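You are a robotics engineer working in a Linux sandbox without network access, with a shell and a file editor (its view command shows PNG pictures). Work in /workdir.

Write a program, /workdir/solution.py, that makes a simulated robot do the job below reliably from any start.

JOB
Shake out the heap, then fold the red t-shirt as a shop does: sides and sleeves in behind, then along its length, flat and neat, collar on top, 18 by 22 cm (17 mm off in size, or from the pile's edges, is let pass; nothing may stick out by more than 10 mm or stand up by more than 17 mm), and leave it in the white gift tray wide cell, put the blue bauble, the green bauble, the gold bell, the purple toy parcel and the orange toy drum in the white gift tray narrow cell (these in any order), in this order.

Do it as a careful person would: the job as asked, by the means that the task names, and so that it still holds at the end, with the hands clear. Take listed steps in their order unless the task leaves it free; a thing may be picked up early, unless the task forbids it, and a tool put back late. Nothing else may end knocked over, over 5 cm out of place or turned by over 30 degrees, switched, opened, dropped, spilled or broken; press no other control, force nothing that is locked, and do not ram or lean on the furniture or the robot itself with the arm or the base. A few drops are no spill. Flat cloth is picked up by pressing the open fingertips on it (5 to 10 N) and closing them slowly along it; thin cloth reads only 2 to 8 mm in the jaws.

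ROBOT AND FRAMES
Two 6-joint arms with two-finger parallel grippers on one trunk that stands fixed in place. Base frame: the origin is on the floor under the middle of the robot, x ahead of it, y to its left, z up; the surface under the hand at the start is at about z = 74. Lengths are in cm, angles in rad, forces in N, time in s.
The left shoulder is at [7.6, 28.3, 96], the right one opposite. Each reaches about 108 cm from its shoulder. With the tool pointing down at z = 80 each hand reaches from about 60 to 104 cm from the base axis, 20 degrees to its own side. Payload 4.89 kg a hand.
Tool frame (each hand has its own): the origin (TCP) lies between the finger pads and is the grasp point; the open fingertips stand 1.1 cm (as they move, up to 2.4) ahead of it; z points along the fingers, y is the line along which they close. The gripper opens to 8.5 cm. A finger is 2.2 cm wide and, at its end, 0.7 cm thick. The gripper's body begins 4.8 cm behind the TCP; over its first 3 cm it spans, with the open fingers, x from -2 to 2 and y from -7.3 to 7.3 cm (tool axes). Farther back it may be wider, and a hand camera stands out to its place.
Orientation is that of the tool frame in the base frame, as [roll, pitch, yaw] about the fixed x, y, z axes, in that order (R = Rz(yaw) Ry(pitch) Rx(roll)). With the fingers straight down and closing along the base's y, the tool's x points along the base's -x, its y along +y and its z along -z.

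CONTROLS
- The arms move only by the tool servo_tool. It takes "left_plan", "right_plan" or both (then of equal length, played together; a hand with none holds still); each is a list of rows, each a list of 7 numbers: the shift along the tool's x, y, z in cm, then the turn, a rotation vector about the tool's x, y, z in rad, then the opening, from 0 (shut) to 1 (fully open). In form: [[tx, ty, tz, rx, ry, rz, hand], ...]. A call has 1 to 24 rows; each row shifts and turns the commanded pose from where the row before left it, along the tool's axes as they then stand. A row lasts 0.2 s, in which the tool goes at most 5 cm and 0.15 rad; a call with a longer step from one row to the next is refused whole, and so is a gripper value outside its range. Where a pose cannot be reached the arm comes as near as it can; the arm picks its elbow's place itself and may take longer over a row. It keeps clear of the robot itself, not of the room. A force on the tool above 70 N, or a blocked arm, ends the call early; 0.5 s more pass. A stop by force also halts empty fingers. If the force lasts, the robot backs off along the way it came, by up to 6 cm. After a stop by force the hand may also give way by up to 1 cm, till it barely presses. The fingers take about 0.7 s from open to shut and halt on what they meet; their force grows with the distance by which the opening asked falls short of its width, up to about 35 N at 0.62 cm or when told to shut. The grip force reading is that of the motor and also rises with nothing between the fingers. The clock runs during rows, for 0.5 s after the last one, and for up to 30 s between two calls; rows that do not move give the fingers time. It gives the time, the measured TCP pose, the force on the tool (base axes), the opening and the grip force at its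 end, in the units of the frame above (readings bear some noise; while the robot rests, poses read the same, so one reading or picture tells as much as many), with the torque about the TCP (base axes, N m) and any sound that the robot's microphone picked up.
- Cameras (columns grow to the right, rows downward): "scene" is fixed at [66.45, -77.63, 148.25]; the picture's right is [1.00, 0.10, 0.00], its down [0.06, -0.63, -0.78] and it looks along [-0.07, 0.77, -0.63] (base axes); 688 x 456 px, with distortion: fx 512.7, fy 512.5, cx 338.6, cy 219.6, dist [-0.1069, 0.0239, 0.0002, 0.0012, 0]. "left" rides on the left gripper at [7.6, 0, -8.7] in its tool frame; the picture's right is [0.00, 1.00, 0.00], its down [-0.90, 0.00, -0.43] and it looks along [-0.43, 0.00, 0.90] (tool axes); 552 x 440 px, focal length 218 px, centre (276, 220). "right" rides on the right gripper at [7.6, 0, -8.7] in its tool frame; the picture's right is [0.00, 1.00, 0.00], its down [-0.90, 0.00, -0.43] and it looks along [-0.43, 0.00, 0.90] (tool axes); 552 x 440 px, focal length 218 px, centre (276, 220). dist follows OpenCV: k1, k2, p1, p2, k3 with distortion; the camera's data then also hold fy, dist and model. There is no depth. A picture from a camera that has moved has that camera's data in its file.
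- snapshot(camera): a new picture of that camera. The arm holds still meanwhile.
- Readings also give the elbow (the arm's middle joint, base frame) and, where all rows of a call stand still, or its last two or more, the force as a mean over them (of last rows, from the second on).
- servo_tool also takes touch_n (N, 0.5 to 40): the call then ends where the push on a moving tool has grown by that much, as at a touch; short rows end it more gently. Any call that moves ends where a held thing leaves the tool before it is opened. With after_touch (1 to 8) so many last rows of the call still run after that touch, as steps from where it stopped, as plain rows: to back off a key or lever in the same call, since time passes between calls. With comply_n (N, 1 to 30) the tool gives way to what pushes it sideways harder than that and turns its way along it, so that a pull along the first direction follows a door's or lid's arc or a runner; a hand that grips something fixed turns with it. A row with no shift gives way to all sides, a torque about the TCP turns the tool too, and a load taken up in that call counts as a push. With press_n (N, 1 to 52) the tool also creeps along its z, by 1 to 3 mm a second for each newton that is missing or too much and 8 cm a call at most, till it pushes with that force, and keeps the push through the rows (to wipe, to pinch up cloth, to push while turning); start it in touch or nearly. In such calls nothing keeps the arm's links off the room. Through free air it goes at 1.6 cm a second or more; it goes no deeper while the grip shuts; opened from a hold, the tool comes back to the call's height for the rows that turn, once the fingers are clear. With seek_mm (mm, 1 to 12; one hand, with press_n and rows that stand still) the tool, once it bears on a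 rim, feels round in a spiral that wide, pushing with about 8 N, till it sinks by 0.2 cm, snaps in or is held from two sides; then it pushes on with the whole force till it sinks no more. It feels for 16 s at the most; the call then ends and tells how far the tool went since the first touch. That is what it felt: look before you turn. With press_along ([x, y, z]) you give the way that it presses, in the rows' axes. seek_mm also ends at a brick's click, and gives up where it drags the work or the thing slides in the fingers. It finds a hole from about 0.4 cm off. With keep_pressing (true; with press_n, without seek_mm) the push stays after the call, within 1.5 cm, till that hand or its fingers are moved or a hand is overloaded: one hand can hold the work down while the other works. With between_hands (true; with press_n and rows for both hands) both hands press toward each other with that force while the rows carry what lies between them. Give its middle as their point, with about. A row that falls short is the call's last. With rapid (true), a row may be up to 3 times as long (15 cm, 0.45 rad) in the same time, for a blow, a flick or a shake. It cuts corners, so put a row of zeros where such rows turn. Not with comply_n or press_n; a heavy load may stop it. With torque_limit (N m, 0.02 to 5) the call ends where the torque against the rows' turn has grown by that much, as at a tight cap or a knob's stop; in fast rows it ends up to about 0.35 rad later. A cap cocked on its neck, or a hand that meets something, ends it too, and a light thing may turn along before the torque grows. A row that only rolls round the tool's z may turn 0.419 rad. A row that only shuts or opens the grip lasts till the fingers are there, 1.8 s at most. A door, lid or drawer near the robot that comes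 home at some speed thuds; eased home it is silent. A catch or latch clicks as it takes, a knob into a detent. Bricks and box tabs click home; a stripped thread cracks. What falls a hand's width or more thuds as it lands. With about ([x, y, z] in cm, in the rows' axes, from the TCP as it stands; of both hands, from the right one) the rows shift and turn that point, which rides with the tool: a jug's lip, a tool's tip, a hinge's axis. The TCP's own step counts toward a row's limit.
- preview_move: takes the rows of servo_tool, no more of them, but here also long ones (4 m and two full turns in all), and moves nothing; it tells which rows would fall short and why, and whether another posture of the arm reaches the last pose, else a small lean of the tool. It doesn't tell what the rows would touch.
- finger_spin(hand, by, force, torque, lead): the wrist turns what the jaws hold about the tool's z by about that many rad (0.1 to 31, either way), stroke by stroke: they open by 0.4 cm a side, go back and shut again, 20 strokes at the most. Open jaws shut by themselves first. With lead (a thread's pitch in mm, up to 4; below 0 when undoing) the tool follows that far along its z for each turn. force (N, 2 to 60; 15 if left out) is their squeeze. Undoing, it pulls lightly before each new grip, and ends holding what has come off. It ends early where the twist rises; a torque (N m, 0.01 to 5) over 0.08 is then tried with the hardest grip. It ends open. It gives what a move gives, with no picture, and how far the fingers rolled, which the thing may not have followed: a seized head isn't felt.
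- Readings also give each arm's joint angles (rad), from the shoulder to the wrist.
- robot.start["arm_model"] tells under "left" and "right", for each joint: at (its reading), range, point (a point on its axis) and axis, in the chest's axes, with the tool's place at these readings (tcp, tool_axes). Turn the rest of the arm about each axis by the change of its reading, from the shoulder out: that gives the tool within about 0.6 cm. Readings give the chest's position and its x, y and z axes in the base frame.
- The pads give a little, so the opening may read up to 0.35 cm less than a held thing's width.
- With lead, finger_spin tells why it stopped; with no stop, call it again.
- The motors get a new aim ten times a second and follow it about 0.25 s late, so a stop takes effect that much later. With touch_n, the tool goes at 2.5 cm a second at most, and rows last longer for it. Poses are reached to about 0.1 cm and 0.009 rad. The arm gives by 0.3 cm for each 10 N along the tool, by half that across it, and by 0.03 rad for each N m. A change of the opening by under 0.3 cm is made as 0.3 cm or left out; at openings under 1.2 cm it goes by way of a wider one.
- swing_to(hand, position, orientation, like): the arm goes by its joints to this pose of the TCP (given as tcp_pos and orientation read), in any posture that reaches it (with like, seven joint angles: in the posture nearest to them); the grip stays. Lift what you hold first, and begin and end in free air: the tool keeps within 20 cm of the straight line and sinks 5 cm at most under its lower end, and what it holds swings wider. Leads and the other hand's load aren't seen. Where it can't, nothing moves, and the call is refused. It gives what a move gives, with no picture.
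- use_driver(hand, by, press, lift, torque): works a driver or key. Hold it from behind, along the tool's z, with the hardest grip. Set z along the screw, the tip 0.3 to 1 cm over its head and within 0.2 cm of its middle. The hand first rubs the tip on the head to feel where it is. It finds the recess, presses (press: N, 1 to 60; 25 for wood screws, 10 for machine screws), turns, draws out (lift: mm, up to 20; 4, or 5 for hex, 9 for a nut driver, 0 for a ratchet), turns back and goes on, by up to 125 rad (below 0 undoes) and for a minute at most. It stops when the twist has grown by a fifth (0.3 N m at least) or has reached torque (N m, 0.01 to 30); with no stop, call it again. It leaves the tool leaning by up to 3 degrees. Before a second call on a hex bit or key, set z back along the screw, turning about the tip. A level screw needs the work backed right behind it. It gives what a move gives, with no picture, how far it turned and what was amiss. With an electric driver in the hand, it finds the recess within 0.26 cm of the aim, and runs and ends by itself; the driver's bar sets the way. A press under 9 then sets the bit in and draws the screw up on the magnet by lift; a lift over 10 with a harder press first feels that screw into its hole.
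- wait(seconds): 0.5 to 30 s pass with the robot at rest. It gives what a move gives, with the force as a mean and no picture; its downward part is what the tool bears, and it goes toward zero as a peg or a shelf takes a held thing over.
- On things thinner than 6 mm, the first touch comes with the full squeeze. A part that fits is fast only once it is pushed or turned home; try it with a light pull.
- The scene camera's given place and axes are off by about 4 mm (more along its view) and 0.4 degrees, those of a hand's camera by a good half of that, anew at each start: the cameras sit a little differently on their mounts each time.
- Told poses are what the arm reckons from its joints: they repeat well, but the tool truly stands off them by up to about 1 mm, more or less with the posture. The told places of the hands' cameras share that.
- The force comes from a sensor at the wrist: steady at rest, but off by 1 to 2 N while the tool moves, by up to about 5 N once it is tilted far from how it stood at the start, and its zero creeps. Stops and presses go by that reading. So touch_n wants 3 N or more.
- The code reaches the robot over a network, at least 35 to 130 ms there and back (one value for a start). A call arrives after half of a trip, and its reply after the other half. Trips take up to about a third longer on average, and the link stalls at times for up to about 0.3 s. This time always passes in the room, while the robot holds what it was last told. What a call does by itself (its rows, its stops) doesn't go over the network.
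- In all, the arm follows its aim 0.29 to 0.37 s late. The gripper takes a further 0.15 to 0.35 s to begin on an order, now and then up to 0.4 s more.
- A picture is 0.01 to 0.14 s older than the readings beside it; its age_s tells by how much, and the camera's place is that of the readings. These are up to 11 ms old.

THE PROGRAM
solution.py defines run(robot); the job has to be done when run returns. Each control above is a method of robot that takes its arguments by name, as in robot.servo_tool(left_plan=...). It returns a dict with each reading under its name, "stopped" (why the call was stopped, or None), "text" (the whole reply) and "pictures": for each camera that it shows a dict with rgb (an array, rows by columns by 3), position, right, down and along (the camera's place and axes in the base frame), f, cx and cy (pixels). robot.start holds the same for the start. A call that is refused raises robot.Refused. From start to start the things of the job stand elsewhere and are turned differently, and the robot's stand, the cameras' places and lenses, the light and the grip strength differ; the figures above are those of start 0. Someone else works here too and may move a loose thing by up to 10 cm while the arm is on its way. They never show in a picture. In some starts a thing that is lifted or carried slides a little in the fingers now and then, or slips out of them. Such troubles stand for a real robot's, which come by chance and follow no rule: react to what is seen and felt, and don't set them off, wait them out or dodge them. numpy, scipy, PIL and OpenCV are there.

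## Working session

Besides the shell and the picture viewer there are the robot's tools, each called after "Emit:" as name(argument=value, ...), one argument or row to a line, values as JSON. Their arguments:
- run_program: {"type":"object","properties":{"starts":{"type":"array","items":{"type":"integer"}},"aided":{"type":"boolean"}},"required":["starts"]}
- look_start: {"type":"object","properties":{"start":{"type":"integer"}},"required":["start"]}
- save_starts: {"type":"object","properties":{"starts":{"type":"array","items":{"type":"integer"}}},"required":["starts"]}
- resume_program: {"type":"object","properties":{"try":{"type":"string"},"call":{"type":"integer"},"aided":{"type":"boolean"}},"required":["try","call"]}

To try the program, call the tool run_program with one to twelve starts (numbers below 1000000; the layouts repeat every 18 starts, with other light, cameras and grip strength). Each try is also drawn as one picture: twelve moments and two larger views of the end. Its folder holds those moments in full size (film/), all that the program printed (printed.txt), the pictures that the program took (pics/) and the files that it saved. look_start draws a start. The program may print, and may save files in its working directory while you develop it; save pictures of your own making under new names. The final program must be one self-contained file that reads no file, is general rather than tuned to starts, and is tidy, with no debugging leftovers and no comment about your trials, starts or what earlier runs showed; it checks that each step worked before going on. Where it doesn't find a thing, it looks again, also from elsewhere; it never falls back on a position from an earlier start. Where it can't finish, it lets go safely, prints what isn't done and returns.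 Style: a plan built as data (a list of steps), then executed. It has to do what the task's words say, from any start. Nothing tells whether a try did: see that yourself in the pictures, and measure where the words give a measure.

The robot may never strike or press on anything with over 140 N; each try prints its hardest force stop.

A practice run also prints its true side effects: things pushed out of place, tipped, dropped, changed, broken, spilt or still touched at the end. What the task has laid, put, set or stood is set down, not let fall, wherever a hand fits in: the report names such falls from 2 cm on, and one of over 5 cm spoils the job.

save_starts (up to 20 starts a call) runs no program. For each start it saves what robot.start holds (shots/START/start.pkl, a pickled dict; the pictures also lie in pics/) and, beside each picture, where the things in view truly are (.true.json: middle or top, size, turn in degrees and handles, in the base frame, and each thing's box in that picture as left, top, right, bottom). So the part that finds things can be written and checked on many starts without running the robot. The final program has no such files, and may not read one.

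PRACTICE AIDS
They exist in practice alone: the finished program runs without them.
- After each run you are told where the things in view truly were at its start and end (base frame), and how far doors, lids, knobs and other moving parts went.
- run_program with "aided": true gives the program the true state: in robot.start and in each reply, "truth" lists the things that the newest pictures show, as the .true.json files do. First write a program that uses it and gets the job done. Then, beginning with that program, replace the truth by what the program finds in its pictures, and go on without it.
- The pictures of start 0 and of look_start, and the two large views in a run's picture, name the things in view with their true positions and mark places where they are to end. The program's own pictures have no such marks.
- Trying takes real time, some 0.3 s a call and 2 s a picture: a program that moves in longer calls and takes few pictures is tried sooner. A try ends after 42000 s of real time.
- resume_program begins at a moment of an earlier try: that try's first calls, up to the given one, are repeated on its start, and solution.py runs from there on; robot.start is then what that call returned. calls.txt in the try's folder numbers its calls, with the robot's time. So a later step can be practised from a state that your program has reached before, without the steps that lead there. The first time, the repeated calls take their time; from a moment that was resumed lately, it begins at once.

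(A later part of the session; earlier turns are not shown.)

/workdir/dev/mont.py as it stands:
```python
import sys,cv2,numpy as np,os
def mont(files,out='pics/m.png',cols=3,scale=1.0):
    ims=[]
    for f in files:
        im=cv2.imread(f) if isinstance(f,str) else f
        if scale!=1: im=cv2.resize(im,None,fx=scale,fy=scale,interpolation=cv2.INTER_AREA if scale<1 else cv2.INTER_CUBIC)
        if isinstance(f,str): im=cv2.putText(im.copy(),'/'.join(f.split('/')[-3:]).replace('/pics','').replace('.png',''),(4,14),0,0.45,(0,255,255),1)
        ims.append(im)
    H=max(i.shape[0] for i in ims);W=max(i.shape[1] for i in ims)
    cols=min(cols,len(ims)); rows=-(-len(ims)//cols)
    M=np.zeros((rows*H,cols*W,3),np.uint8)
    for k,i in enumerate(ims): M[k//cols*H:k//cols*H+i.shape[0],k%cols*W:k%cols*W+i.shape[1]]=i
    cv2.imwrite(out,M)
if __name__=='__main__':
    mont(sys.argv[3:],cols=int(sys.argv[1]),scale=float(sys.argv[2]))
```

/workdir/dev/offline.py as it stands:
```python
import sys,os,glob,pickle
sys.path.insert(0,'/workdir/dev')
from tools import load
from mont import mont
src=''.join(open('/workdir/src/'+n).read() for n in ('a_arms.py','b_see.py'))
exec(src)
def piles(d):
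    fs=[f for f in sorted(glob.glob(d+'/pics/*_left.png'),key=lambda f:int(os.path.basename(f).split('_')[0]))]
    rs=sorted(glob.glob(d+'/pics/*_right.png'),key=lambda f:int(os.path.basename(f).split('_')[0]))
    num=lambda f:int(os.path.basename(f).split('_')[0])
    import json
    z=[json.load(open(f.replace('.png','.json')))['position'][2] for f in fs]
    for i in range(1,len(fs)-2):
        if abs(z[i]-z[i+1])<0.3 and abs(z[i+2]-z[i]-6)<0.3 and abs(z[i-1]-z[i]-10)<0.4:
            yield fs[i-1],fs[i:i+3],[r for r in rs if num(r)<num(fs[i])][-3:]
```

Emit:
run_program(
  starts=[1020,1021,1022,1023,1024,1025,1026,1027,1028,1029,1030,1031],
  aided=false,
)

```text
start 1020: the program ran to its end; ended at 1119 s after 563 calls; force stops 0; side effects: none; picture: runs/052_start1020/film.png
truly, at the start (base frame, cm): white gift tray wide cell top [66.0, 23.6, 74.4], turned -90.0 degrees; red t-shirt middle [59.0, -20.9, 77.6], its own corners (two of the hem, then the upper outer ends) [[65.2, -20.4, 74.1], [59.9, -20.9, 74.1], [55.3, -11.2, 74.1], [63.4, -27.7, 74.1]], the middle of its top edge [52.4, -19.4, 75.0], 18% lying open; blue bauble middle [46.2, 11.7, 76.5], turned -92.0 degrees; white gift tray narrow cell top [66.0, 8.6, 74.4], turned -90.0 degrees; green bauble middle [46.0, 5.7, 76.5], turned -92.0 degrees; gold bell middle [46.5, 17.7, 75.9], turned -92.0 degrees; purple toy parcel middle [46.8, 23.7, 75.8], turned -86.0 degrees; orange toy drum middle [47.0, 29.7, 75.7], turned -92.0 degrees; trimmings card middle [46.5, 17.7, 74.4], turned -92.0 degrees; white gift tray middle [66.0, 20.5, 76.0], turned -90.0 degrees; shirt carton middle [95.5, -34.2, 76.5], turned -97.0 degrees
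truly, at the end (base frame, cm): white gift tray wide cell top [66.1, 24.1, 74.4], turned -90.0 degrees; red t-shirt middle [63.5, 24.5, 76.0], its own corners (two of the hem, then the upper outer ends) [[74.8, 27.1, 75.4], [74.7, 22.9, 75.9], [67.4, 27.5, 77.1], [64.3, 19.2, 75.9]], the middle of its top edge [74.1, 25.5, 76.3], 25% lying open; blue bauble middle [70.7, 9.1, 76.4], turned -92.0 degrees; white gift tray narrow cell top [66.1, 9.1, 74.4], turned -90.0 degrees; green bauble middle [60.9, 9.0, 76.4], turned -94.0 degrees; gold bell middle [65.9, 9.5, 75.9], turned -93.0 degrees; purple toy parcel middle [76.1, 9.1, 75.8], turned -90.0 degrees; orange toy drum middle [55.8, 9.2, 75.7], turned -93.0 degrees; white gift tray middle [66.1, 21.0, 76.0], turned -90.0 degrees; trimmings card middle [46.3, 17.7, 74.4], turned -93.0 degrees; checked tea towel middle [99.7, 12.1, 76.9], its own corners [[91.0, 22.5, 76.1], [98.7, 21.5, 74.1], [105.7, 1.5, 74.2], [93.9, 17.1, 80.3]], 16% lying open
   4 s  Done: find the mat.
  59 s  Done: shake out the heap.
 118 s  Done: spread the shirt.
 144 s  Done: fold the left side in.
 169 s  Done: fold the right side in.
The pile is 17.7 to 18.2 cm wide, 22.1 cm long and 4.0 cm high; its edges stick out by 1.2 cm, the hem by -0.5 cm, and it stands up by 1.1 cm.
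 224 s  Could not fold it into the wide cell: something sticks out of the pile.
 362 s  Done: shake out the heap.
 485 s  Done: spread the shirt.
 510 s  Done: fold the left side in.
 534 s  Done: fold the right side in.
The pile is 18.2 to 19.9 cm wide, 21.0 cm long and 4.0 cm high; its edges stick out by 0.9 cm, the hem by -0.3 cm, and it stands up by 1.5 cm.
 590 s  Could not fold it into the wide cell: the pile is off in size.
 773 s  Done: shake out the heap.
 863 s  Done: spread the shirt.
 887 s  Done: fold the left side in.
 912 s  Done: fold the right side in.
The pile is 17.2 to 18.2 cm wide, 21.7 cm long and 4.4 cm high; its edges stick out by 0.6 cm, the hem by -0.1 cm, and it stands up by 1.4 cm.
 967 s  Done: fold it into the wide cell.
 979 s  Done: find the trinkets.
1004 s  Done: pack the purple toy parcel.
1035 s  Done: pack the orange toy drum.
1060 s  Done: pack the gold bell.
1086 s  Done: pack the blue bauble.
1112 s  Done: pack the green bauble.
1117 s  Done: see all five in the narrow cell.
All steps are done.

start 1021: the program ran to its end; ended at 878 s after 456 calls; force stops 0; side effects: none; picture: runs/052_start1021/film.png
truly, at the start (base frame, cm): white gift tray wide cell top [66.0, 8.6, 74.4], turned -90.0 degrees; red t-shirt middle [59.0, -35.9, 77.6], its own corners (two of the hem, then the upper outer ends) [[65.2, -35.4, 74.1], [59.9, -35.9, 74.1], [55.3, -26.2, 74.1], [63.4, -42.7, 74.1]], the middle of its top edge [52.4, -34.4, 75.0], 18% lying open; blue bauble middle [47.4, 3.2, 76.5], turned -91.0 degrees; white gift tray narrow cell top [66.0, -6.4, 74.4], turned -90.0 degrees; green bauble middle [47.3, -2.8, 76.5], turned -91.0 degrees; gold bell middle [47.5, 9.2, 75.9], turned -91.0 degrees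; purple toy parcel middle [47.6, 15.2, 75.8], turned -85.0 degrees; orange toy drum middle [47.6, 21.2, 75.7], turned -91.0 degrees; trimmings card middle [47.5, 9.2, 74.4], turned -91.0 degrees; white gift tray middle [66.0, 5.5, 76.0], turned -90.0 degrees
truly, at the end (base frame, cm): white gift tray wide cell top [66.0, 8.6, 74.4], turned -90.0 degrees; red t-shirt middle [63.4, 8.8, 75.8], its own corners (two of the hem, then the upper outer ends) [[75.4, 12.1, 75.3], [75.7, 5.7, 76.0], [64.7, 14.4, 77.7], [67.4, 9.3, 74.9]], the middle of its top edge [73.4, 8.4, 76.0], 25% lying open; blue bauble middle [71.0, -6.7, 76.4], turned -91.0 degrees; white gift tray narrow cell top [66.0, -6.4, 74.4], turned -90.0 degrees; green bauble middle [61.0, -6.8, 76.4], turned -90.0 degrees; gold bell middle [65.9, -6.2, 75.9], turned -91.0 degrees; purple toy parcel middle [76.2, -6.8, 75.8], turned -90.0 degrees; orange toy drum middle [55.9, -6.8, 75.7], turned -97.0 degrees; white gift tray middle [66.0, 5.5, 76.0], turned -90.0 degrees; trimmings card middle [47.6, 9.2, 74.4], turned -90.0 degrees; checked tea towel middle [99.7, -2.9, 76.9], its own corners [[91.0, 7.5, 76.1], [98.7, 6.5, 74.1], [105.7, -13.5, 74.2], [93.9, 2.1, 80.3]], 16% lying open
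   5 s  Done: find the mat.
  74 s  Done: shake out the heap.
 170 s  Done: spread the shirt.
 192 s  Done: fold the left side in.
 216 s  Done: fold the right side in.
The pile is 19.2 to 20.4 cm wide, 22.1 cm long and 3.5 cm high; its edges stick out by 0.6 cm, the hem by -0.6 cm, and it stands up by 1.1 cm.
 274 s  Could not fold it into the wide cell: the pile is off in size.
 459 s  Done: shake out the heap.
 594 s  Done: spread the shirt.
 618 s  Done: fold the left side in.
 643 s  Done: fold the right side in.
The pile is 17.4 to 18.1 cm wide, 22.1 cm long and 3.9 cm high; its edges stick out by 0.4 cm, the hem by 0.5 cm, and it stands up by 1.5 cm.
 696 s  Done: fold it into the wide cell.
 710 s  Done: find the trinkets.
 737 s  Done: pack the purple toy parcel.
 772 s  Done: pack the orange toy drum.
 807 s  Done: pack the gold bell.
 842 s  Done: pack the blue bauble.
 870 s  Done: pack the green bauble.
 876 s  Done: see all five in the narrow cell.
All steps are done.

start 1022: the program ran to its end; ended at 505 s after 297 calls; force stops 0; side effects: none; picture: runs/052_start1022/film.png
truly, at the start (base frame, cm): white gift tray wide cell top [61.0, 18.6, 74.4], turned -90.0 degrees; red t-shirt middle [55.0, -24.2, 77.6], its own corners (two of the hem, then the upper outer ends) [[48.8, -24.6, 74.1], [54.0, -24.1, 74.1], [58.7, -33.8, 74.1], [50.5, -17.3, 74.1]], the middle of its top edge [61.6, -25.7, 75.0], 18% lying open; blue bauble middle [40.3, 13.4, 76.5], turned -95.0 degrees; white gift tray narrow cell top [61.0, 3.6, 74.4], turned -90.0 degrees; green bauble middle [39.8, 7.5, 76.5], turned -95.0 degrees; gold bell middle [40.8, 19.4, 75.9], turned -95.0 degrees; purple toy parcel middle [41.3, 25.4, 75.8],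 turned -89.0 degrees; orange toy drum middle [41.9, 31.4, 75.7], turned -95.0 degrees; white gift tray middle [61.0, 15.5, 76.0], turned -90.0 degrees
truly, at the end (base frame, cm): white gift tray wide cell top [61.0, 18.6, 74.4], turned -90.0 degrees; red t-shirt middle [58.2, 19.0, 76.1], its own corners (two of the hem, then the upper outer ends) [[67.9, 21.5, 75.1], [67.2, 15.6, 76.9], [60.5, 25.3, 77.0], [62.4, 19.4, 75.0]], the middle of its top edge [68.3, 20.0, 75.2], 24% lying open; blue bauble middle [65.7, 3.4, 76.4], turned -95.0 degrees; white gift tray narrow cell top [61.0, 3.6, 74.4], turned -90.0 degrees; green bauble middle [56.0, 3.4, 76.4], turned -95.0 degrees; gold bell middle [60.8, 4.0, 75.9], turned -95.0 degrees; purple toy parcel middle [70.9, 3.5, 75.8], turned -90.0 degrees; orange toy drum middle [50.7, 3.4, 75.7], turned -96.0 degrees; white gift tray middle [61.0, 15.5, 76.0], turned -90.0 degrees; checked tea towel middle [94.7, 7.1, 76.9], its own corners [[86.0, 17.5, 76.1], [93.7, 16.5, 74.1], [100.7, -3.5, 74.2], [88.9, 12.1, 80.3]], 16% lying open; trimmings card middle [40.8, 19.4, 74.4], turned -95.0 degrees
   4 s  Done: find the mat.
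 109 s  Done: shake out the heap.
 206 s  Done: spread the shirt.
 231 s  Done: fold the left side in.
 257 s  Done: fold the right side in.
The cloth hides the tray; going by the look just before.
The pile is 17.3 to 17.6 cm wide, 20.7 cm long and 4.0 cm high; its edges stick out by 0.5 cm, the hem by -1.1 cm, and it stands up by 0.8 cm.
 311 s  Done: fold it into the wide cell.
 327 s  Done: find the trinkets.
 354 s  Done: pack the purple toy parcel.
 396 s  Done: pack the orange toy drum.
 433 s  Done: pack the gold bell.
 468 s  Done: pack the blue bauble.
 497 s  Done: pack the green bauble.
 502 s  Done: see all five in the narrow cell.
All steps are done.

start 1023: the program ran to its end; ended at 466 s after 276 calls; force stops 0; side effects: none; picture: runs/052_start1023/film.png
truly, at the start (base frame, cm): white gift tray wide cell top [51.0, 8.6, 74.4], turned -90.0 degrees; red t-shirt middle [44.0, -35.9, 77.6], its own corners (two of the hem, then the upper outer ends) [[50.2, -35.4, 74.1], [44.9, -35.9, 74.1], [40.3, -26.2, 74.1], [48.4, -42.7, 74.1]], the middle of its top edge [37.4, -34.4, 75.0], 18% lying open; blue bauble middle [30.2, -2.5, 76.5], turned -95.0 degrees; white gift tray narrow cell top [51.0, -6.4, 74.4], turned -90.0 degrees; green bauble middle [29.6, -8.4, 76.5], turned -95.0 degrees; gold bell middle [30.7, 3.5, 75.9], turned -95.0 degrees; purple toy parcel middle [31.3, 9.5, 75.8], turned -89.0 degrees; orange toy drum middle [31.8, 15.5, 75.7], turned -95.0 degrees; white gift tray middle [51.0, 5.5, 76.0], turned -90.0 degrees; trimmings card middle [30.7, 3.5, 74.4], turned -95.0 degrees
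truly, at the end (base frame, cm): white gift tray wide cell top [51.0, 8.6, 74.4], turned -90.0 degrees; red t-shirt middle [48.5, 8.8, 75.9], its own corners (two of the hem, then the upper outer ends) [[58.2, 11.4, 74.7], [57.8, 2.9, 77.0], [51.6, 11.3, 78.0], [52.6, 6.7, 75.1]], the middle of its top edge [58.4, 9.2, 74.6], 26% lying open; blue bauble middle [55.7, -6.7, 76.4], turned -96.0 degrees; white gift tray narrow cell top [51.0, -6.4, 74.4], turned -90.0 degrees; green bauble middle [45.9, -6.6, 76.4], turned -96.0 degrees; gold bell middle [50.8, -6.1, 75.9], turned -96.0 degrees; purple toy parcel middle [61.1, -6.6, 75.8], turned -90.0 degrees; orange toy drum middle [40.8, -6.5, 75.7], turned -97.0 degrees; white gift tray middle [51.0, 5.5, 76.0], turned -90.0 degrees; trimmings card middle [30.7, 3.5, 74.4], turned -96.0 degrees; checked tea towel middle [84.7, -2.9, 76.9], its own corners [[76.0, 7.6, 76.1], [83.7, 6.5, 74.1], [90.7, -13.4, 74.2], [78.9, 2.1, 80.3]], 16% lying open
   2 s  Done: find the mat.
  67 s  Done: shake out the heap.
 192 s  Done: spread the shirt.
 219 s  Done: fold the left side in.
 245 s  Done: fold the right side in.
The pile is 17.8 to 18.2 cm wide, 21.5 cm long and 4.3 cm high; its edges stick out by 0.7 cm, the hem by -0.4 cm, and it stands up by 1.3 cm.
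 300 s  Done: fold it into the wide cell.
 313 s  Done: find the trinkets.
 340 s  Done: pack the purple toy parcel.
 374 s  Done: pack the orange toy drum.
 406 s  Done: pack the gold bell.
 433 s  Done: pack the blue bauble.
 459 s  Done: pack the green bauble.
 464 s  Done: see all five in the narrow cell.
All steps are done.

start 1024: the program ran to its end; ended at 855 s after 442 calls; force stops 0; side effects: none; picture: runs/052_start1024/film.png
truly, at the start (base frame, cm): white gift tray wide cell top [56.0, 13.6, 74.4], turned -90.0 degrees; red t-shirt middle [49.0, -30.9, 77.6], its own corners (two of the hem, then the upper outer ends) [[55.2, -30.4, 74.1], [49.9, -30.9, 74.1], [45.3, -21.2, 74.1], [53.4, -37.7, 74.1]], the middle of its top edge [42.4, -29.4, 75.0], 18% lying open; blue bauble middle [37.3, 11.5, 76.5], turned -90.0 degrees; white gift tray narrow cell top [56.0, -1.4, 74.4], turned -90.0 degrees; green bauble middle [37.2, 5.5, 76.5], turned -90.0 degrees; gold bell middle [37.3, 17.5, 75.9], turned -90.0 degrees; purple toy parcel middle [37.4, 23.5, 75.8], turned -84.0 degrees; orange toy drum middle [37.4, 29.5, 75.7], turned -90.0 degrees; white gift tray middle [56.0, 10.5, 76.0], turned -90.0 degrees; trimmings card middle [37.3, 17.5, 74.4], turned -90.0 degrees
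truly, at the end (base frame, cm): white gift tray wide cell top [56.0, 13.6, 74.4], turned -90.0 degrees; red t-shirt middle [53.7, 13.8, 76.0], its own corners (two of the hem, then the upper outer ends) [[65.0, 15.4, 75.5], [64.4, 10.4, 75.2], [56.1, 20.2, 76.9], [57.2, 13.7, 75.4]], the middle of its top edge [63.5, 12.9, 75.3], 24% lying open; blue bauble middle [61.0, -1.9, 76.4], turned -91.0 degrees; white gift tray narrow cell top [56.0, -1.4, 74.4], turned -90.0 degrees; green bauble middle [51.1, -1.8, 76.4], turned -91.0 degrees; gold bell middle [55.9, -1.2, 75.9], turned -90.0 degrees; purple toy parcel middle [66.2, -1.7, 75.8], turned -90.0 degrees; orange toy drum middle [45.9, -1.6, 75.7], turned -91.0 degrees; white gift tray middle [56.0, 10.5, 76.0], turned -90.0 degrees; checked tea towel middle [89.7, 2.1, 76.9], its own corners [[81.0, 12.6, 76.1], [88.7, 11.5, 74.1], [95.7, -8.4, 74.2], [83.9, 7.1, 80.3]], 16% lying open; trimmings card middle [37.5, 17.5, 74.4], turned -90.0 degrees
   2 s  Done: find the mat.
  71 s  Done: shake out the heap.
 172 s  Done: spread the shirt.
 200 s  Done: fold the left side in.
 226 s  Done: fold the right side in.
The pile is 16.2 to 16.9 cm wide, 21.5 cm long and 4.0 cm high; its edges stick out by 0.6 cm, the hem by -0.8 cm, and it stands up by 1.0 cm.
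 281 s  Could not fold it into the wide cell: the pile is off in size.
 464 s  Done: shake out the heap.
 562 s  Done: spread the shirt.
 586 s  Done: fold the left side in.
 614 s  Done: fold the right side in.
The pile is 17.1 to 17.5 cm wide, 21.1 cm long and 4.1 cm high; its edges stick out by 0.2 cm, the hem by -0.4 cm, and it stands up by 1.2 cm.
 670 s  Done: fold it into the wide cell.
 686 s  Done: find the trinkets.
 714 s  Done: pack the purple toy parcel.
 751 s  Done: pack the orange toy drum.
 785 s  Done: pack the gold bell.
 820 s  Done: pack the blue bauble.
 848 s  Done: pack the green bauble.
 853 s  Done: see all five in the narrow cell.
All steps are done.

start 1025: the program ran to its end; ended at 362 s after 229 calls; force stops 0; side effects: none; picture: runs/052_start1025/film.png
truly, at the start (base frame, cm): white gift tray wide cell top [66.0, 13.6, 74.4], turned -90.0 degrees; red t-shirt middle [60.0, -29.2, 77.6], its own corners (two of the hem, then the upper outer ends) [[53.8, -29.6, 74.1], [59.0, -29.2, 74.1], [63.7, -38.8, 74.1], [55.5, -22.4, 74.1]], the middle of its top edge [66.6, -30.7, 75.0], 18% lying open; blue bauble middle [45.8, 1.7, 76.5], turned -94.0 degrees; white gift tray narrow cell top [66.0, -1.4, 74.4], turned -90.0 degrees; green bauble middle [45.5, -4.3, 76.5], turned -94.0 degrees; gold bell middle [46.2, 7.7, 75.9], turned -94.0 degrees; purple toy parcel middle [46.6, 13.6, 75.8], turned -88.0 degrees; orange toy drum middle [47.0, 19.6, 75.7], turned -94.0 degrees; white gift tray middle [66.0, 10.5, 76.0], turned -90.0 degrees; trimmings card middle [46.2, 7.7, 74.4], turned -94.0 degrees; shirt carton middle [94.9, -44.4, 76.5], turned -71.0 degrees
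truly, at the end (base frame, cm): white gift tray wide cell top [66.0, 13.6, 74.4], turned -90.0 degrees; red t-shirt middle [62.4, 14.7, 76.0], its own corners (two of the hem, then the upper outer ends) [[73.3, 20.4, 74.6], [68.7, 11.4, 75.2], [66.1, 19.4, 77.3], [64.2, 8.6, 76.4]], the middle of its top edge [73.3, 13.4, 74.6], 25% lying open; blue bauble middle [70.8, -1.8, 76.4], turned -94.0 degrees; white gift tray narrow cell top [66.0, -1.4, 74.4], turned -90.0 degrees; green bauble middle [61.1, -1.6, 76.4], turned -94.0 degrees; gold bell middle [66.0, -1.2, 75.9], turned -93.0 degrees; purple toy parcel middle [76.0, -1.7, 75.8], turned -90.0 degrees; orange toy drum middle [55.9, -1.5, 75.7], turned -94.0 degrees; white gift tray middle [66.0, 10.5, 76.0], turned -90.0 degrees; trimmings card middle [46.3, 7.7, 74.4], turned -94.0 degrees; checked tea towel middle [99.7, 2.1, 76.9], its own corners [[91.0, 12.5, 76.1], [98.7, 11.5, 74.1], [105.7, -8.5, 74.2], [93.9, 7.1, 80.3]], 16% lying open
   4 s  Done: find the mat.
  60 s  Done: shake out the heap.
  94 s  Done: spread the shirt.
 121 s  Done: fold the left side in.
 145 s  Done: fold the right side in.
The pile is 17.4 to 18.6 cm wide, 22.5 cm long and 4.3 cm high; its edges stick out by 0.8 cm, the hem by -1.3 cm, and it stands up by 1.0 cm.
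 200 s  Done: fold it into the wide cell.
 212 s  Done: find the trinkets.
 239 s  Done: pack the purple toy parcel.
 239 s  Could not pack the orange toy drum: it is out of reach.
 274 s  Done: pack the orange toy drum.
 301 s  Done: pack the gold bell.
 327 s  Done: pack the blue bauble.
 354 s  Done: pack the green bauble.
 360 s  Done: see all five in the narrow cell.
All steps are done.

start 1026: the program ran to its end; ended at 1465 s after 686 calls; force stops 0; side effects: none; picture: runs/052_start1026/film.png
truly, at the start (base frame, cm): white gift tray wide cell top [56.0, 23.6, 74.4], turned -90.0 degrees; red t-shirt middle [50.0, -19.2, 77.6], its own corners (two of the hem, then the upper outer ends) [[43.8, -19.6, 74.1], [49.0, -19.1, 74.1], [53.7, -28.8, 74.1], [45.5, -12.3, 74.1]], the middle of its top edge [56.6, -20.7, 75.0], 18% lying open; blue bauble middle [37.0, 11.4, 76.5], turned -86.0 degrees; white gift tray narrow cell top [56.0, 8.6, 74.4], turned -90.0 degrees; green bauble middle [37.4, 5.4, 76.5], turned -86.0 degrees; gold bell middle [36.7, 17.4, 75.9], turned -86.0 degrees; purple toy parcel middle [36.3, 23.4, 75.8], turned -80.0 degrees; orange toy drum middle [35.9, 29.4, 75.7], turned -86.0 degrees; white gift tray middle [56.0, 20.5, 76.0], turned -90.0 degrees; trimmings card middle [36.7, 17.4, 74.4], turned -86.0 degrees
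truly, at the end (base frame, cm): white gift tray wide cell top [56.0, 23.6, 74.4], turned -90.0 degrees; red t-shirt middle [58.2, 23.8, 75.8], its own corners (two of the hem, then the upper outer ends) [[46.1, 21.0, 76.1], [46.6, 28.9, 75.8], [54.4, 19.1, 75.4], [55.0, 29.9, 76.1]], the middle of its top edge [48.0, 22.8, 76.6], 26% lying open; blue bauble middle [60.7, 8.5, 76.4], turned -86.0 degrees; white gift tray narrow cell top [56.0, 8.6, 74.4], turned -90.0 degrees; green bauble middle [51.0, 8.4, 76.4], turned -87.0 degrees; gold bell middle [55.9, 8.9, 75.9], turned -86.0 degrees; purple toy parcel middle [66.0, 8.4, 75.8], turned -90.0 degrees; orange toy drum middle [45.6, 8.4, 75.7], turned -86.0 degrees; white gift tray middle [56.0, 20.5, 76.0], turned -90.0 degrees; trimmings card middle [36.5, 17.4, 74.4], turned -87.0 degrees; checked tea towel middle [89.7, 12.1, 76.9], its own corners [[81.0, 22.6, 76.1], [88.7, 21.5, 74.1], [95.7, 1.6, 74.2], [83.9, 17.1, 80.3]], 16% lying open
   3 s  Done: find the mat.
  59 s  Done: shake out the heap.
 153 s  Done: spread the shirt.
 178 s  Done: fold the left side in.
 204 s  Done: fold the right side in.
The pile is 16.2 to 16.6 cm wide, 22.0 cm long and 4.3 cm high; its edges stick out by 0.3 cm, the hem by 0.4 cm, and it stands up by 1.8 cm.
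 259 s  Could not fold it into the wide cell: the pile is off in size.
 399 s  Done: shake out the heap.
 494 s  Done: spread the shirt.
 522 s  Done: fold the left side in.
 548 s  Done: fold the right side in.
The pile is 18.0 to 19.9 cm wide, 22.1 cm long and 3.0 cm high; its edges stick out by 1.0 cm, the hem by -0.2 cm, and it stands up by 0.8 cm.
 601 s  Could not fold it into the wide cell: the pile is off in size.
 744 s  Done: shake out the heap.
 812 s  Done: spread the shirt.
 838 s  Done: fold the left side in.
 863 s  Done: fold the right side in.
The pile is 16.0 to 16.9 cm wide, 20.5 cm long and 5.5 cm high; its edges stick out by 0.7 cm, the hem by -0.5 cm, and it stands up by 2.1 cm.
 919 s  Could not fold it into the wide cell: the pile is off in size.
 962 s  Could not shake out the heap: no red shirt in view.
1002 s  Could not shake out the heap: no red shirt in view.
1126 s  Done: shake out the heap.
1189 s  Done: spread the shirt.
1215 s  Done: fold the left side in.
1242 s  Done: fold the right side in.
The pile is 18.1 to 19.1 cm wide, 22.1 cm long and 3.2 cm high; its edges stick out by 0.6 cm, the hem by 0.4 cm, and it stands up by 0.6 cm.
1300 s  Done: fold it into the wide cell.
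1314 s  Done: find the trinkets.
1340 s  Done: pack the purple toy parcel.
1374 s  Done: pack the orange toy drum.
1401 s  Done: pack the gold bell.
1430 s  Done: pack the blue bauble.
1456 s  Done: pack the green bauble.
1462 s  Done: see all five in the narrow cell.
All steps are done.

start 1027: the program ran to its end; ended at 434 s after 266 calls; force stops 0; side effects: none; picture: runs/052_start1027/film.png
truly, at the start (base frame, cm): white gift tray wide cell top [56.0, 18.6, 74.4], turned -90.0 degrees; red t-shirt middle [49.0, -25.9, 77.6], its own corners (two of the hem, then the upper outer ends) [[55.2, -25.4, 74.1], [49.9, -25.9, 74.1], [45.3, -16.2, 74.1], [53.4, -32.7, 74.1]], the middle of its top edge [42.4, -24.4, 75.0], 18% lying open; blue bauble middle [35.7, 10.2, 76.5], turned -87.0 degrees; white gift tray narrow cell top [56.0, 3.6, 74.4], turned -90.0 degrees; green bauble middle [36.0, 4.2, 76.5], turned -87.0 degrees; gold bell middle [35.3, 16.1, 75.9], turned -87.0 degrees; purple toy parcel middle [34.9, 22.1, 75.8], turned -81.0 degrees; orange toy drum middle [34.6, 28.1, 75.7], turned -87.0 degrees; white gift tray middle [56.0, 15.5, 76.0], turned -90.0 degrees; trimmings card middle [35.3, 16.1, 74.4], turned -87.0 degrees
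truly, at the end (base frame, cm): white gift tray wide cell top [56.0, 18.6, 74.4], turned -90.0 degrees; red t-shirt middle [53.8, 19.2, 76.0], its own corners (two of the hem, then the upper outer ends) [[64.8, 19.3, 74.9], [63.9, 14.8, 75.2], [56.4, 25.1, 76.2], [57.2, 17.2, 75.7]], the middle of its top edge [64.4, 20.5, 75.9], 25% lying open; blue bauble middle [61.0, 3.3, 76.4], turned -87.0 degrees; white gift tray narrow cell top [56.0, 3.6, 74.4], turned -90.0 degrees; green bauble middle [51.1, 3.3, 76.4], turned -87.0 degrees; gold bell middle [56.0, 4.1, 75.9], turned -85.0 degrees; purple toy parcel middle [66.2, 3.3, 75.8], turned -90.0 degrees; orange toy drum middle [46.0, 3.3, 75.7], turned -86.0 degrees; white gift tray middle [56.0, 15.5, 76.0], turned -90.0 degrees; trimmings card middle [35.4, 16.2, 74.4], turned -86.0 degrees; checked tea towel middle [89.7, 7.1, 76.9], its own corners [[81.0, 17.6, 76.1], [88.7, 16.5, 74.1], [95.7, -3.4, 74.2], [83.9, 12.1, 80.3]], 16% lying open
   2 s  Done: find the mat.
  65 s  Done: shake out the heap.
 154 s  Done: spread the shirt.
 178 s  Done: fold the left side in.
 205 s  Done: fold the right side in.
The pile is 17.1 to 17.5 cm wide, 20.9 cm long and 3.9 cm high; its edges stick out by 0.3 cm, the hem by -1.0 cm, and it stands up by 1.1 cm.
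 259 s  Done: fold it into the wide cell.
 275 s  Done: find the trinkets.
 303 s  Done: pack the purple toy parcel.
 340 s  Done: pack the orange toy drum.
 374 s  Done: pack the gold bell.
 401 s  Done: pack the blue bauble.
 426 s  Done: pack the green bauble.
 432 s  Done: see all five in the narrow cell.
All steps are done.

start 1028: the program ran to its end; ended at 366 s after 238 calls; force stops 0; side effects: none; picture: runs/052_start1028/film.png
truly, at the start (base frame, cm): white gift tray wide cell top [56.0, 23.6, 74.4], turned -90.0 degrees; red t-shirt middle [50.0, -19.2, 77.6], its own corners (two of the hem, then the upper outer ends) [[43.8, -19.6, 74.1], [49.0, -19.1, 74.1], [53.7, -28.8, 74.1], [45.5, -12.3, 74.1]], the middle of its top edge [56.6, -20.7, 75.0], 18% lying open; blue bauble middle [37.3, 15.1, 76.5], turned -88.0 degrees; white gift tray narrow cell top [56.0, 8.6, 74.4], turned -90.0 degrees; green bauble middle [37.5, 9.1, 76.5], turned -88.0 degrees; gold bell middle [37.2, 21.1, 75.9], turned -88.0 degrees; purple toy parcel middle [37.0, 27.1, 75.8], turned -82.0 degrees; orange toy drum middle [36.8, 33.1, 75.7], turned -88.0 degrees; white gift tray middle [56.0, 20.5, 76.0], turned -90.0 degrees; shirt carton middle [87.1, -27.9, 76.5], turned -84.0 degrees; trimmings card middle [37.2, 21.1, 74.4], turned -88.0 degrees
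truly, at the end (base frame, cm): white gift tray wide cell top [56.0, 23.6, 74.4], turned -90.0 degrees; red t-shirt middle [53.5, 23.8, 75.9], its own corners (two of the hem, then the upper outer ends) [[62.9, 25.2, 74.9], [62.3, 20.4, 76.5], [55.5, 27.6, 76.9], [54.7, 20.3, 76.1]], the middle of its top edge [64.1, 25.5, 75.8], 26% lying open; blue bauble middle [61.2, 8.1, 76.4], turned -89.0 degrees; white gift tray narrow cell top [56.1, 8.6, 74.4], turned -90.0 degrees; green bauble middle [51.2, 8.2, 76.4], turned -76.0 degrees; gold bell middle [56.1, 8.6, 75.9], turned -89.0 degrees; purple toy parcel middle [66.4, 8.1, 75.8], turned -90.0 degrees; orange toy drum middle [46.1, 8.3, 75.7], turned -89.0 degrees; white gift tray middle [56.0, 20.5, 76.0], turned -90.0 degrees; trimmings card middle [37.4, 21.0, 74.4], turned -88.0 degrees; checked tea towel middle [89.7, 12.1, 76.9], its own corners [[81.0, 22.6, 76.1], [88.7, 21.5, 74.1], [95.7, 1.6, 74.2], [83.9, 17.1, 80.3]], 16% lying open
   3 s  Done: find the mat.
  60 s  Done: shake out the heap.
  91 s  Done: spread the shirt.
 117 s  Done: fold the left side in.
 142 s  Done: fold the right side in.
The pile is 17.9 to 18.4 cm wide, 21.0 cm long and 4.0 cm high; its edges stick out by 0.4 cm, the hem by -0.7 cm, and it stands up by 1.0 cm.
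 195 s  Done: fold it into the wide cell.
 210 s  Done: find the trinkets.
 236 s  Done: pack the purple toy parcel.
 271 s  Done: pack the orange toy drum.
 304 s  Done: pack the gold bell.
 332 s  Done: pack the blue bauble.
 358 s  Done: pack the green bauble.
 364 s  Done: see all five in the narrow cell.
All steps are done.

start 1029: the program ran to its end; ended at 875 s after 434 calls; force stops 0; side effects: none; picture: runs/052_start1029/film.png
truly, at the start (base frame, cm): white gift tray wide cell top [66.0, 23.6, 74.4], turned -90.0 degrees; red t-shirt middle [60.0, -19.2, 77.6], its own corners (two of the hem, then the upper outer ends) [[53.8, -19.6, 74.1], [59.0, -19.2, 74.1], [63.7, -28.8, 74.1], [55.5, -12.4, 74.1]], the middle of its top edge [66.6, -20.7, 75.0], 18% lying open; blue bauble middle [45.8, 10.3, 76.5], turned -86.0 degrees; white gift tray narrow cell top [66.0, 8.6, 74.4], turned -90.0 degrees; green bauble middle [46.2, 4.3, 76.5], turned -86.0 degrees; gold bell middle [45.4, 16.3, 75.9], turned -86.0 degrees; purple toy parcel middle [45.0, 22.3, 75.8], turned -80.0 degrees; orange toy drum middle [44.6, 28.2, 75.7], turned -86.0 degrees; white gift tray middle [66.0, 20.5, 76.0], turned -90.0 degrees; trimmings card middle [45.4, 16.3, 74.4], turned -86.0 degrees
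truly, at the end (base frame, cm): white gift tray wide cell top [66.1, 23.6, 74.4], turned -90.0 degrees; red t-shirt middle [63.6, 23.6, 75.9], its own corners (two of the hem, then the upper outer ends) [[74.0, 25.7, 75.4], [73.4, 18.0, 76.3], [65.5, 28.3, 76.6], [68.3, 21.3, 76.7]], the middle of its top edge [73.9, 22.7, 76.2], 26% lying open; blue bauble middle [71.6, 8.1, 76.4], turned -86.0 degrees; white gift tray narrow cell top [66.1, 8.6, 74.4], turned -90.0 degrees; green bauble middle [61.5, 8.1, 76.4], turned -85.0 degrees; gold bell middle [66.4, 8.6, 75.9], turned -85.0 degrees; purple toy parcel middle [76.7, 8.1, 75.8], turned -90.0 degrees; orange toy drum middle [56.2, 8.1, 75.7], turned -85.0 degrees; white gift tray middle [66.1, 20.5, 76.0], turned -90.0 degrees; trimmings card middle [45.8, 16.3, 74.4], turned -85.0 degrees; checked tea towel middle [99.7, 12.1, 76.9], its own corners [[91.0, 22.5, 76.1], [98.7, 21.5, 74.1], [105.7, 1.5, 74.2], [93.9, 17.1, 80.3]], 16% lying open
   4 s  Done: find the mat.
  59 s  Done: shake out the heap.
 153 s  Could not spread the shirt: the right hand lost what it held.
 390 s  Done: shake out the heap.
 422 s  Could not spread the shirt: no pair of corners lies free.
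 480 s  Done: shake out the heap.
 508 s  Could not spread the shirt: the right hand lost what it held.
 573 s  Done: shake out the heap.
 606 s  Done: spread the shirt.
 632 s  Done: fold the left side in.
 658 s  Done: fold the right side in.
The pile is 18.1 to 18.8 cm wide, 21.7 cm long and 3.9 cm high; its edges stick out by 0.7 cm, the hem by -0.2 cm, and it stands up by 0.9 cm.
 714 s  Done: fold it into the wide cell.
 726 s  Done: find the trinkets.
 752 s  Done: pack the purple toy parcel.
 785 s  Done: pack the orange toy drum.
 812 s  Done: pack the gold bell.
 839 s  Done: pack the blue bauble.
 866 s  Done: pack the green bauble.
 873 s  Done: see all five in the narrow cell.
All steps are done.

start 1030: the program ran to its end; ended at 478 s after 285 calls; force stops 0; side effects: none; picture: runs/052_start1030/film.png
truly, at the start (base frame, cm): white gift tray wide cell top [56.0, 18.6, 74.4], turned -90.0 degrees; red t-shirt middle [49.0, -25.9, 77.6], its own corners (two of the hem, then the upper outer ends) [[55.2, -25.4, 74.1], [49.9, -25.9, 74.1], [45.3, -16.2, 74.1], [53.4, -32.7, 74.1]], the middle of its top edge [42.4, -24.4, 75.0], 18% lying open; blue bauble middle [36.9, 12.3, 76.5], turned -89.0 degrees; white gift tray narrow cell top [56.0, 3.6, 74.4], turned -90.0 degrees; green bauble middle [37.1, 6.3, 76.5], turned -89.0 degrees; gold bell middle [36.8, 18.3, 75.9], turned -89.0 degrees; purple toy parcel middle [36.7, 24.3, 75.8], turned -83.0 degrees; orange toy drum middle [36.6, 30.3, 75.7], turned -89.0 degrees; white gift tray middle [56.0, 15.5, 76.0], turned -90.0 degrees; shirt carton middle [87.8, -36.0, 76.5], turned -92.0 degrees; trimmings card middle [36.8, 18.3, 74.4], turned -89.0 degrees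; checked tea towel middle [89.7, 7.1, 76.9], its own corners [[81.0, 17.6, 76.1], [88.7, 16.5, 74.1], [95.7, -3.4, 74.2], [83.9, 12.1, 80.3]], 16% lying open
truly, at the end (base frame, cm): white gift tray wide cell top [56.0, 18.6, 74.4], turned -90.0 degrees; red t-shirt middle [53.8, 18.9, 75.9], its own corners (two of the hem, then the upper outer ends) [[65.2, 20.6, 75.8], [65.8, 13.3, 75.2], [53.7, 25.0, 77.0], [55.9, 12.6, 75.4]], the middle of its top edge [64.3, 20.1, 76.7], 25% lying open; blue bauble middle [60.9, 3.4, 76.4], turned -89.0 degrees; white gift tray narrow cell top [56.0, 3.6, 74.4], turned -90.0 degrees; green bauble middle [50.9, 3.3, 76.4], turned -89.0 degrees; gold bell middle [55.9, 4.0, 75.9], turned -89.0 degrees; purple toy parcel middle [66.0, 3.3, 75.8], turned -90.0 degrees; orange toy drum middle [45.8, 3.5, 75.7], turned -89.0 degrees; white gift tray middle [56.0, 15.5, 76.0], turned -90.0 degrees; trimmings card middle [36.9, 18.3, 74.4], turned -89.0 degrees; checked tea towel middle [89.7, 7.1, 76.9], its own corners [[81.0, 17.6, 76.1], [88.7, 16.5, 74.1], [95.7, -3.4, 74.2], [83.9, 12.1, 80.3]], 16% lying open
   2 s  Done: find the mat.
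  66 s  Done: shake out the heap.
 197 s  Done: spread the shirt.
 223 s  Done: fold the left side in.
 250 s  Done: fold the right side in.
The pile is 16.8 to 17.9 cm wide, 20.8 cm long and 3.9 cm high; its edges stick out by 0.7 cm, the hem by -0.6 cm, and it stands up by 0.9 cm.
 304 s  Done: fold it into the wide cell.
 318 s  Done: find the trinkets.
 344 s  Done: pack the purple toy parcel.
 380 s  Done: pack the orange toy drum.
 411 s  Done: pack the gold bell.
 445 s  Done: pack the blue bauble.
 470 s  Done: pack the green bauble.
 476 s  Done: see all five in the narrow cell.
All steps are done.

start 1031: the program ran to its end; ended at 1386 s after 667 calls; force stops 0; side effects: none; picture: runs/052_start1031/film.png
truly, at the start (base frame, cm): white gift tray wide cell top [51.0, 23.6, 74.4], turned -90.0 degrees; red t-shirt middle [44.0, -20.9, 77.6], its own corners (two of the hem, then the upper outer ends) [[50.2, -20.4, 74.1], [44.9, -20.9, 74.1], [40.3, -11.2, 74.1], [48.4, -27.7, 74.1]], the middle of its top edge [37.4, -19.4, 75.0], 18% lying open; blue bauble middle [31.0, 13.6, 76.5], turned -84.0 degrees; white gift tray narrow cell top [51.0, 8.6, 74.4], turned -90.0 degrees; green bauble middle [31.6, 7.6, 76.5], turned -84.0 degrees; gold bell middle [30.4, 19.6, 75.9], turned -84.0 degrees; purple toy parcel middle [29.8, 25.5, 75.8], turned -78.0 degrees; orange toy drum middle [29.3, 31.5, 75.7], turned -84.0 degrees; white gift tray middle [51.0, 20.5, 76.0], turned -90.0 degrees; trimmings card middle [30.4, 19.6, 74.4], turned -84.0 degrees; checked tea towel middle [84.7, 12.1, 76.9], its own corners [[76.0, 22.6, 76.1], [83.7, 21.5, 74.1], [90.7, 1.6, 74.2], [78.9, 17.1, 80.3]], 16% lying open
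truly, at the end (base frame, cm): white gift tray wide cell top [51.0, 23.6, 74.4], turned -90.0 degrees; red t-shirt middle [48.4, 24.0, 76.0], its own corners (two of the hem, then the upper outer ends) [[60.5, 27.4, 75.0], [59.8, 21.2, 75.4], [49.6, 30.2, 76.6], [51.6, 18.1, 75.9]], the middle of its top edge [58.2, 23.5, 76.2], 24% lying open; blue bauble middle [56.1, 8.3, 76.4], turned -84.0 degrees; white gift tray narrow cell top [51.0, 8.6, 74.4], turned -90.0 degrees; green bauble middle [46.2, 8.4, 76.4], turned -83.0 degrees; gold bell middle [51.0, 8.8, 75.9], turned -84.0 degrees; purple toy parcel middle [61.2, 8.3, 75.8], turned -90.0 degrees; orange toy drum middle [41.0, 8.5, 75.7], turned -85.0 degrees; white gift tray middle [51.0, 20.5, 76.0], turned -90.0 degrees; trimmings card middle [30.6, 19.6, 74.4], turned -84.0 degrees; checked tea towel middle [84.7, 12.1, 76.9], its own corners [[76.0, 22.6, 76.1], [83.7, 21.5, 74.1], [90.7, 1.6, 74.2], [78.9, 17.1, 80.3]], 16% lying open
   3 s  Done: find the mat.
 123 s  Done: shake out the heap.
 182 s  Done: spread the shirt.
 207 s  Could not fold the left side in: the fold is not straight.
 438 s  Done: shake out the heap.
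 536 s  Done: spread the shirt.
 561 s  Done: fold the left side in.
 587 s  Done: fold the right side in.
The pile is 17.2 to 18.2 cm wide, 21.9 cm long and 4.6 cm high; its edges stick out by 1.3 cm, the hem by 0.5 cm, and it stands up by 1.2 cm.
 644 s  Could not fold it into the wide cell: something sticks out of the pile.
 892 s  Could not shake out the heap: its sleeves do not come free.
1005 s  Done: shake out the heap.
1112 s  Done: spread the shirt.
1134 s  Done: fold the left side in.
1161 s  Done: fold the right side in.
The pile is 16.9 to 17.3 cm wide, 21.6 cm long and 3.8 cm high; its edges stick out by 0.5 cm, the hem by 0.1 cm, and it stands up by 0.8 cm.
1217 s  Done: fold it into the wide cell.
1230 s  Done: find the trinkets.
1256 s  Done: pack the purple toy parcel.
1292 s  Done: pack the orange toy drum.
1325 s  Done: pack the gold bell.
1352 s  Done: pack the blue bauble.
1379 s  Done: pack the green bauble.
1384 s  Done: see all five in the narrow cell.
All steps are done.
```

```bash
cd /workdir; cmp solution.py runs/052_start1020/solution.py && echo same; cp solution.py dev/solution_052.py; rm -rf /tmp/p; python3 dev/p46.py '052_*' 2>&1 | cut -c1-150 | tail -30; ls /tmp/p; ls runs/052_start1020/film
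```

```text
same
1020 0 ['077_right.png', '088_right.png', '100_right.png']
1020 1 ['261_right.png', '271_right.png', '281_right.png']
1020 2 ['436_right.png', '445_right.png', '455_right.png']
1021 0 ['093_right.png', '104_right.png', '115_right.png']
1021 1 ['296_right.png', '306_right.png', '315_right.png']
1022 0 ['119_right.png', '130_right.png', '141_right.png']
1023 0 ['109_right.png', '123_right.png', '135_right.png']
1024 0 ['092_right.png', '103_right.png', '114_right.png']
1024 1 ['280_right.png', '290_right.png', '300_right.png']
1025 0 ['057_right.png', '070_right.png', '081_right.png']
1026 0 ['090_right.png', '102_right.png', '113_right.png']
1026 1 ['260_right.png', '270_right.png', '280_right.png']
1026 2 ['400_right.png', '410_right.png', '419_right.png']
1026 3 ['566_right.png', '576_right.png', '585_right.png']
1027 0 ['092_right.png', '103_right.png', '114_right.png']
1028 0 ['055_right.png', '067_right.png', '079_right.png']
1029 0 ['299_right.png', '308_right.png', '318_right.png']
1030 0 ['106_right.png', '117_right.png', '128_right.png']
1031 0 ['273_right.png', '283_right.png', '292_right.png']
1031 1 ['532_right.png', '542_right.png', '551_right.png']
052_0_1020.png
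052_0_1021.png
052_0_1022.png
052_0_1023.png
052_0_1024.png
052_0_1025.png
052_0_1026.png
052_0_1027.png
052_0_1028.png
052_0_1029.png
052_0_1030.png
052_0_1031.png
052_1_1020.png
052_1_1021.png
052_1_1024.png
052_1_1026.png
052_1_1031.png
052_2_1020.png
052_2_1026.png
052_3_1026.png
00_0s.png
01_38s.png
02_73s.png
03_127s.png
04_189s.png
05_266s.png
06_369s.png
07_517s.png
08_683s.png
09_844s.png
10_993s.png
11_1119s.png
```

View /workdir/runs/052_start1029/film.png

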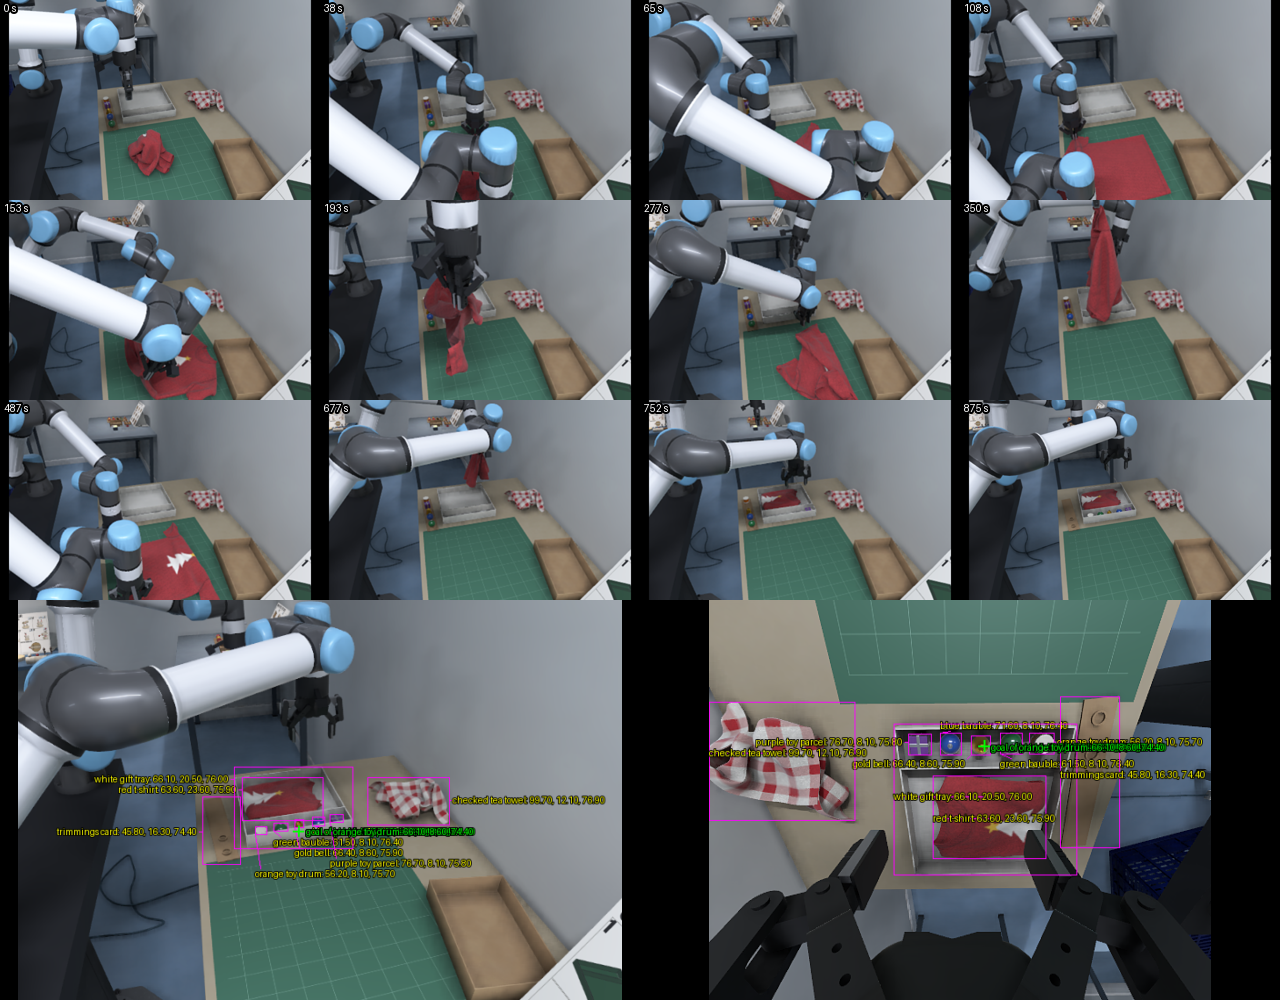

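```bash
cd /workdir; python3 - <<'E'
import glob,cv2,sys
sys.path.insert(0,'dev')
from mont import mont
mont([cv2.imread(sorted(glob.glob('/tmp/p/052_?_%d.png'%s))[-1]) for s in range(1020,1032)],'pics/m.png',6,1.0)
ims=[]
for s in range(1020,1032):
    f=sorted(glob.glob('runs/052_start%d/pics/*_right.png'%s))[-1]
    im=cv2.imread(f)[:330].copy(); cv2.putText(im,str(s),(5,22),0,0.8,(0,255,255),2); ims.append(im)
mont(ims,'pics/m2.png',3,0.85)
E
```

```text
(no output)
```

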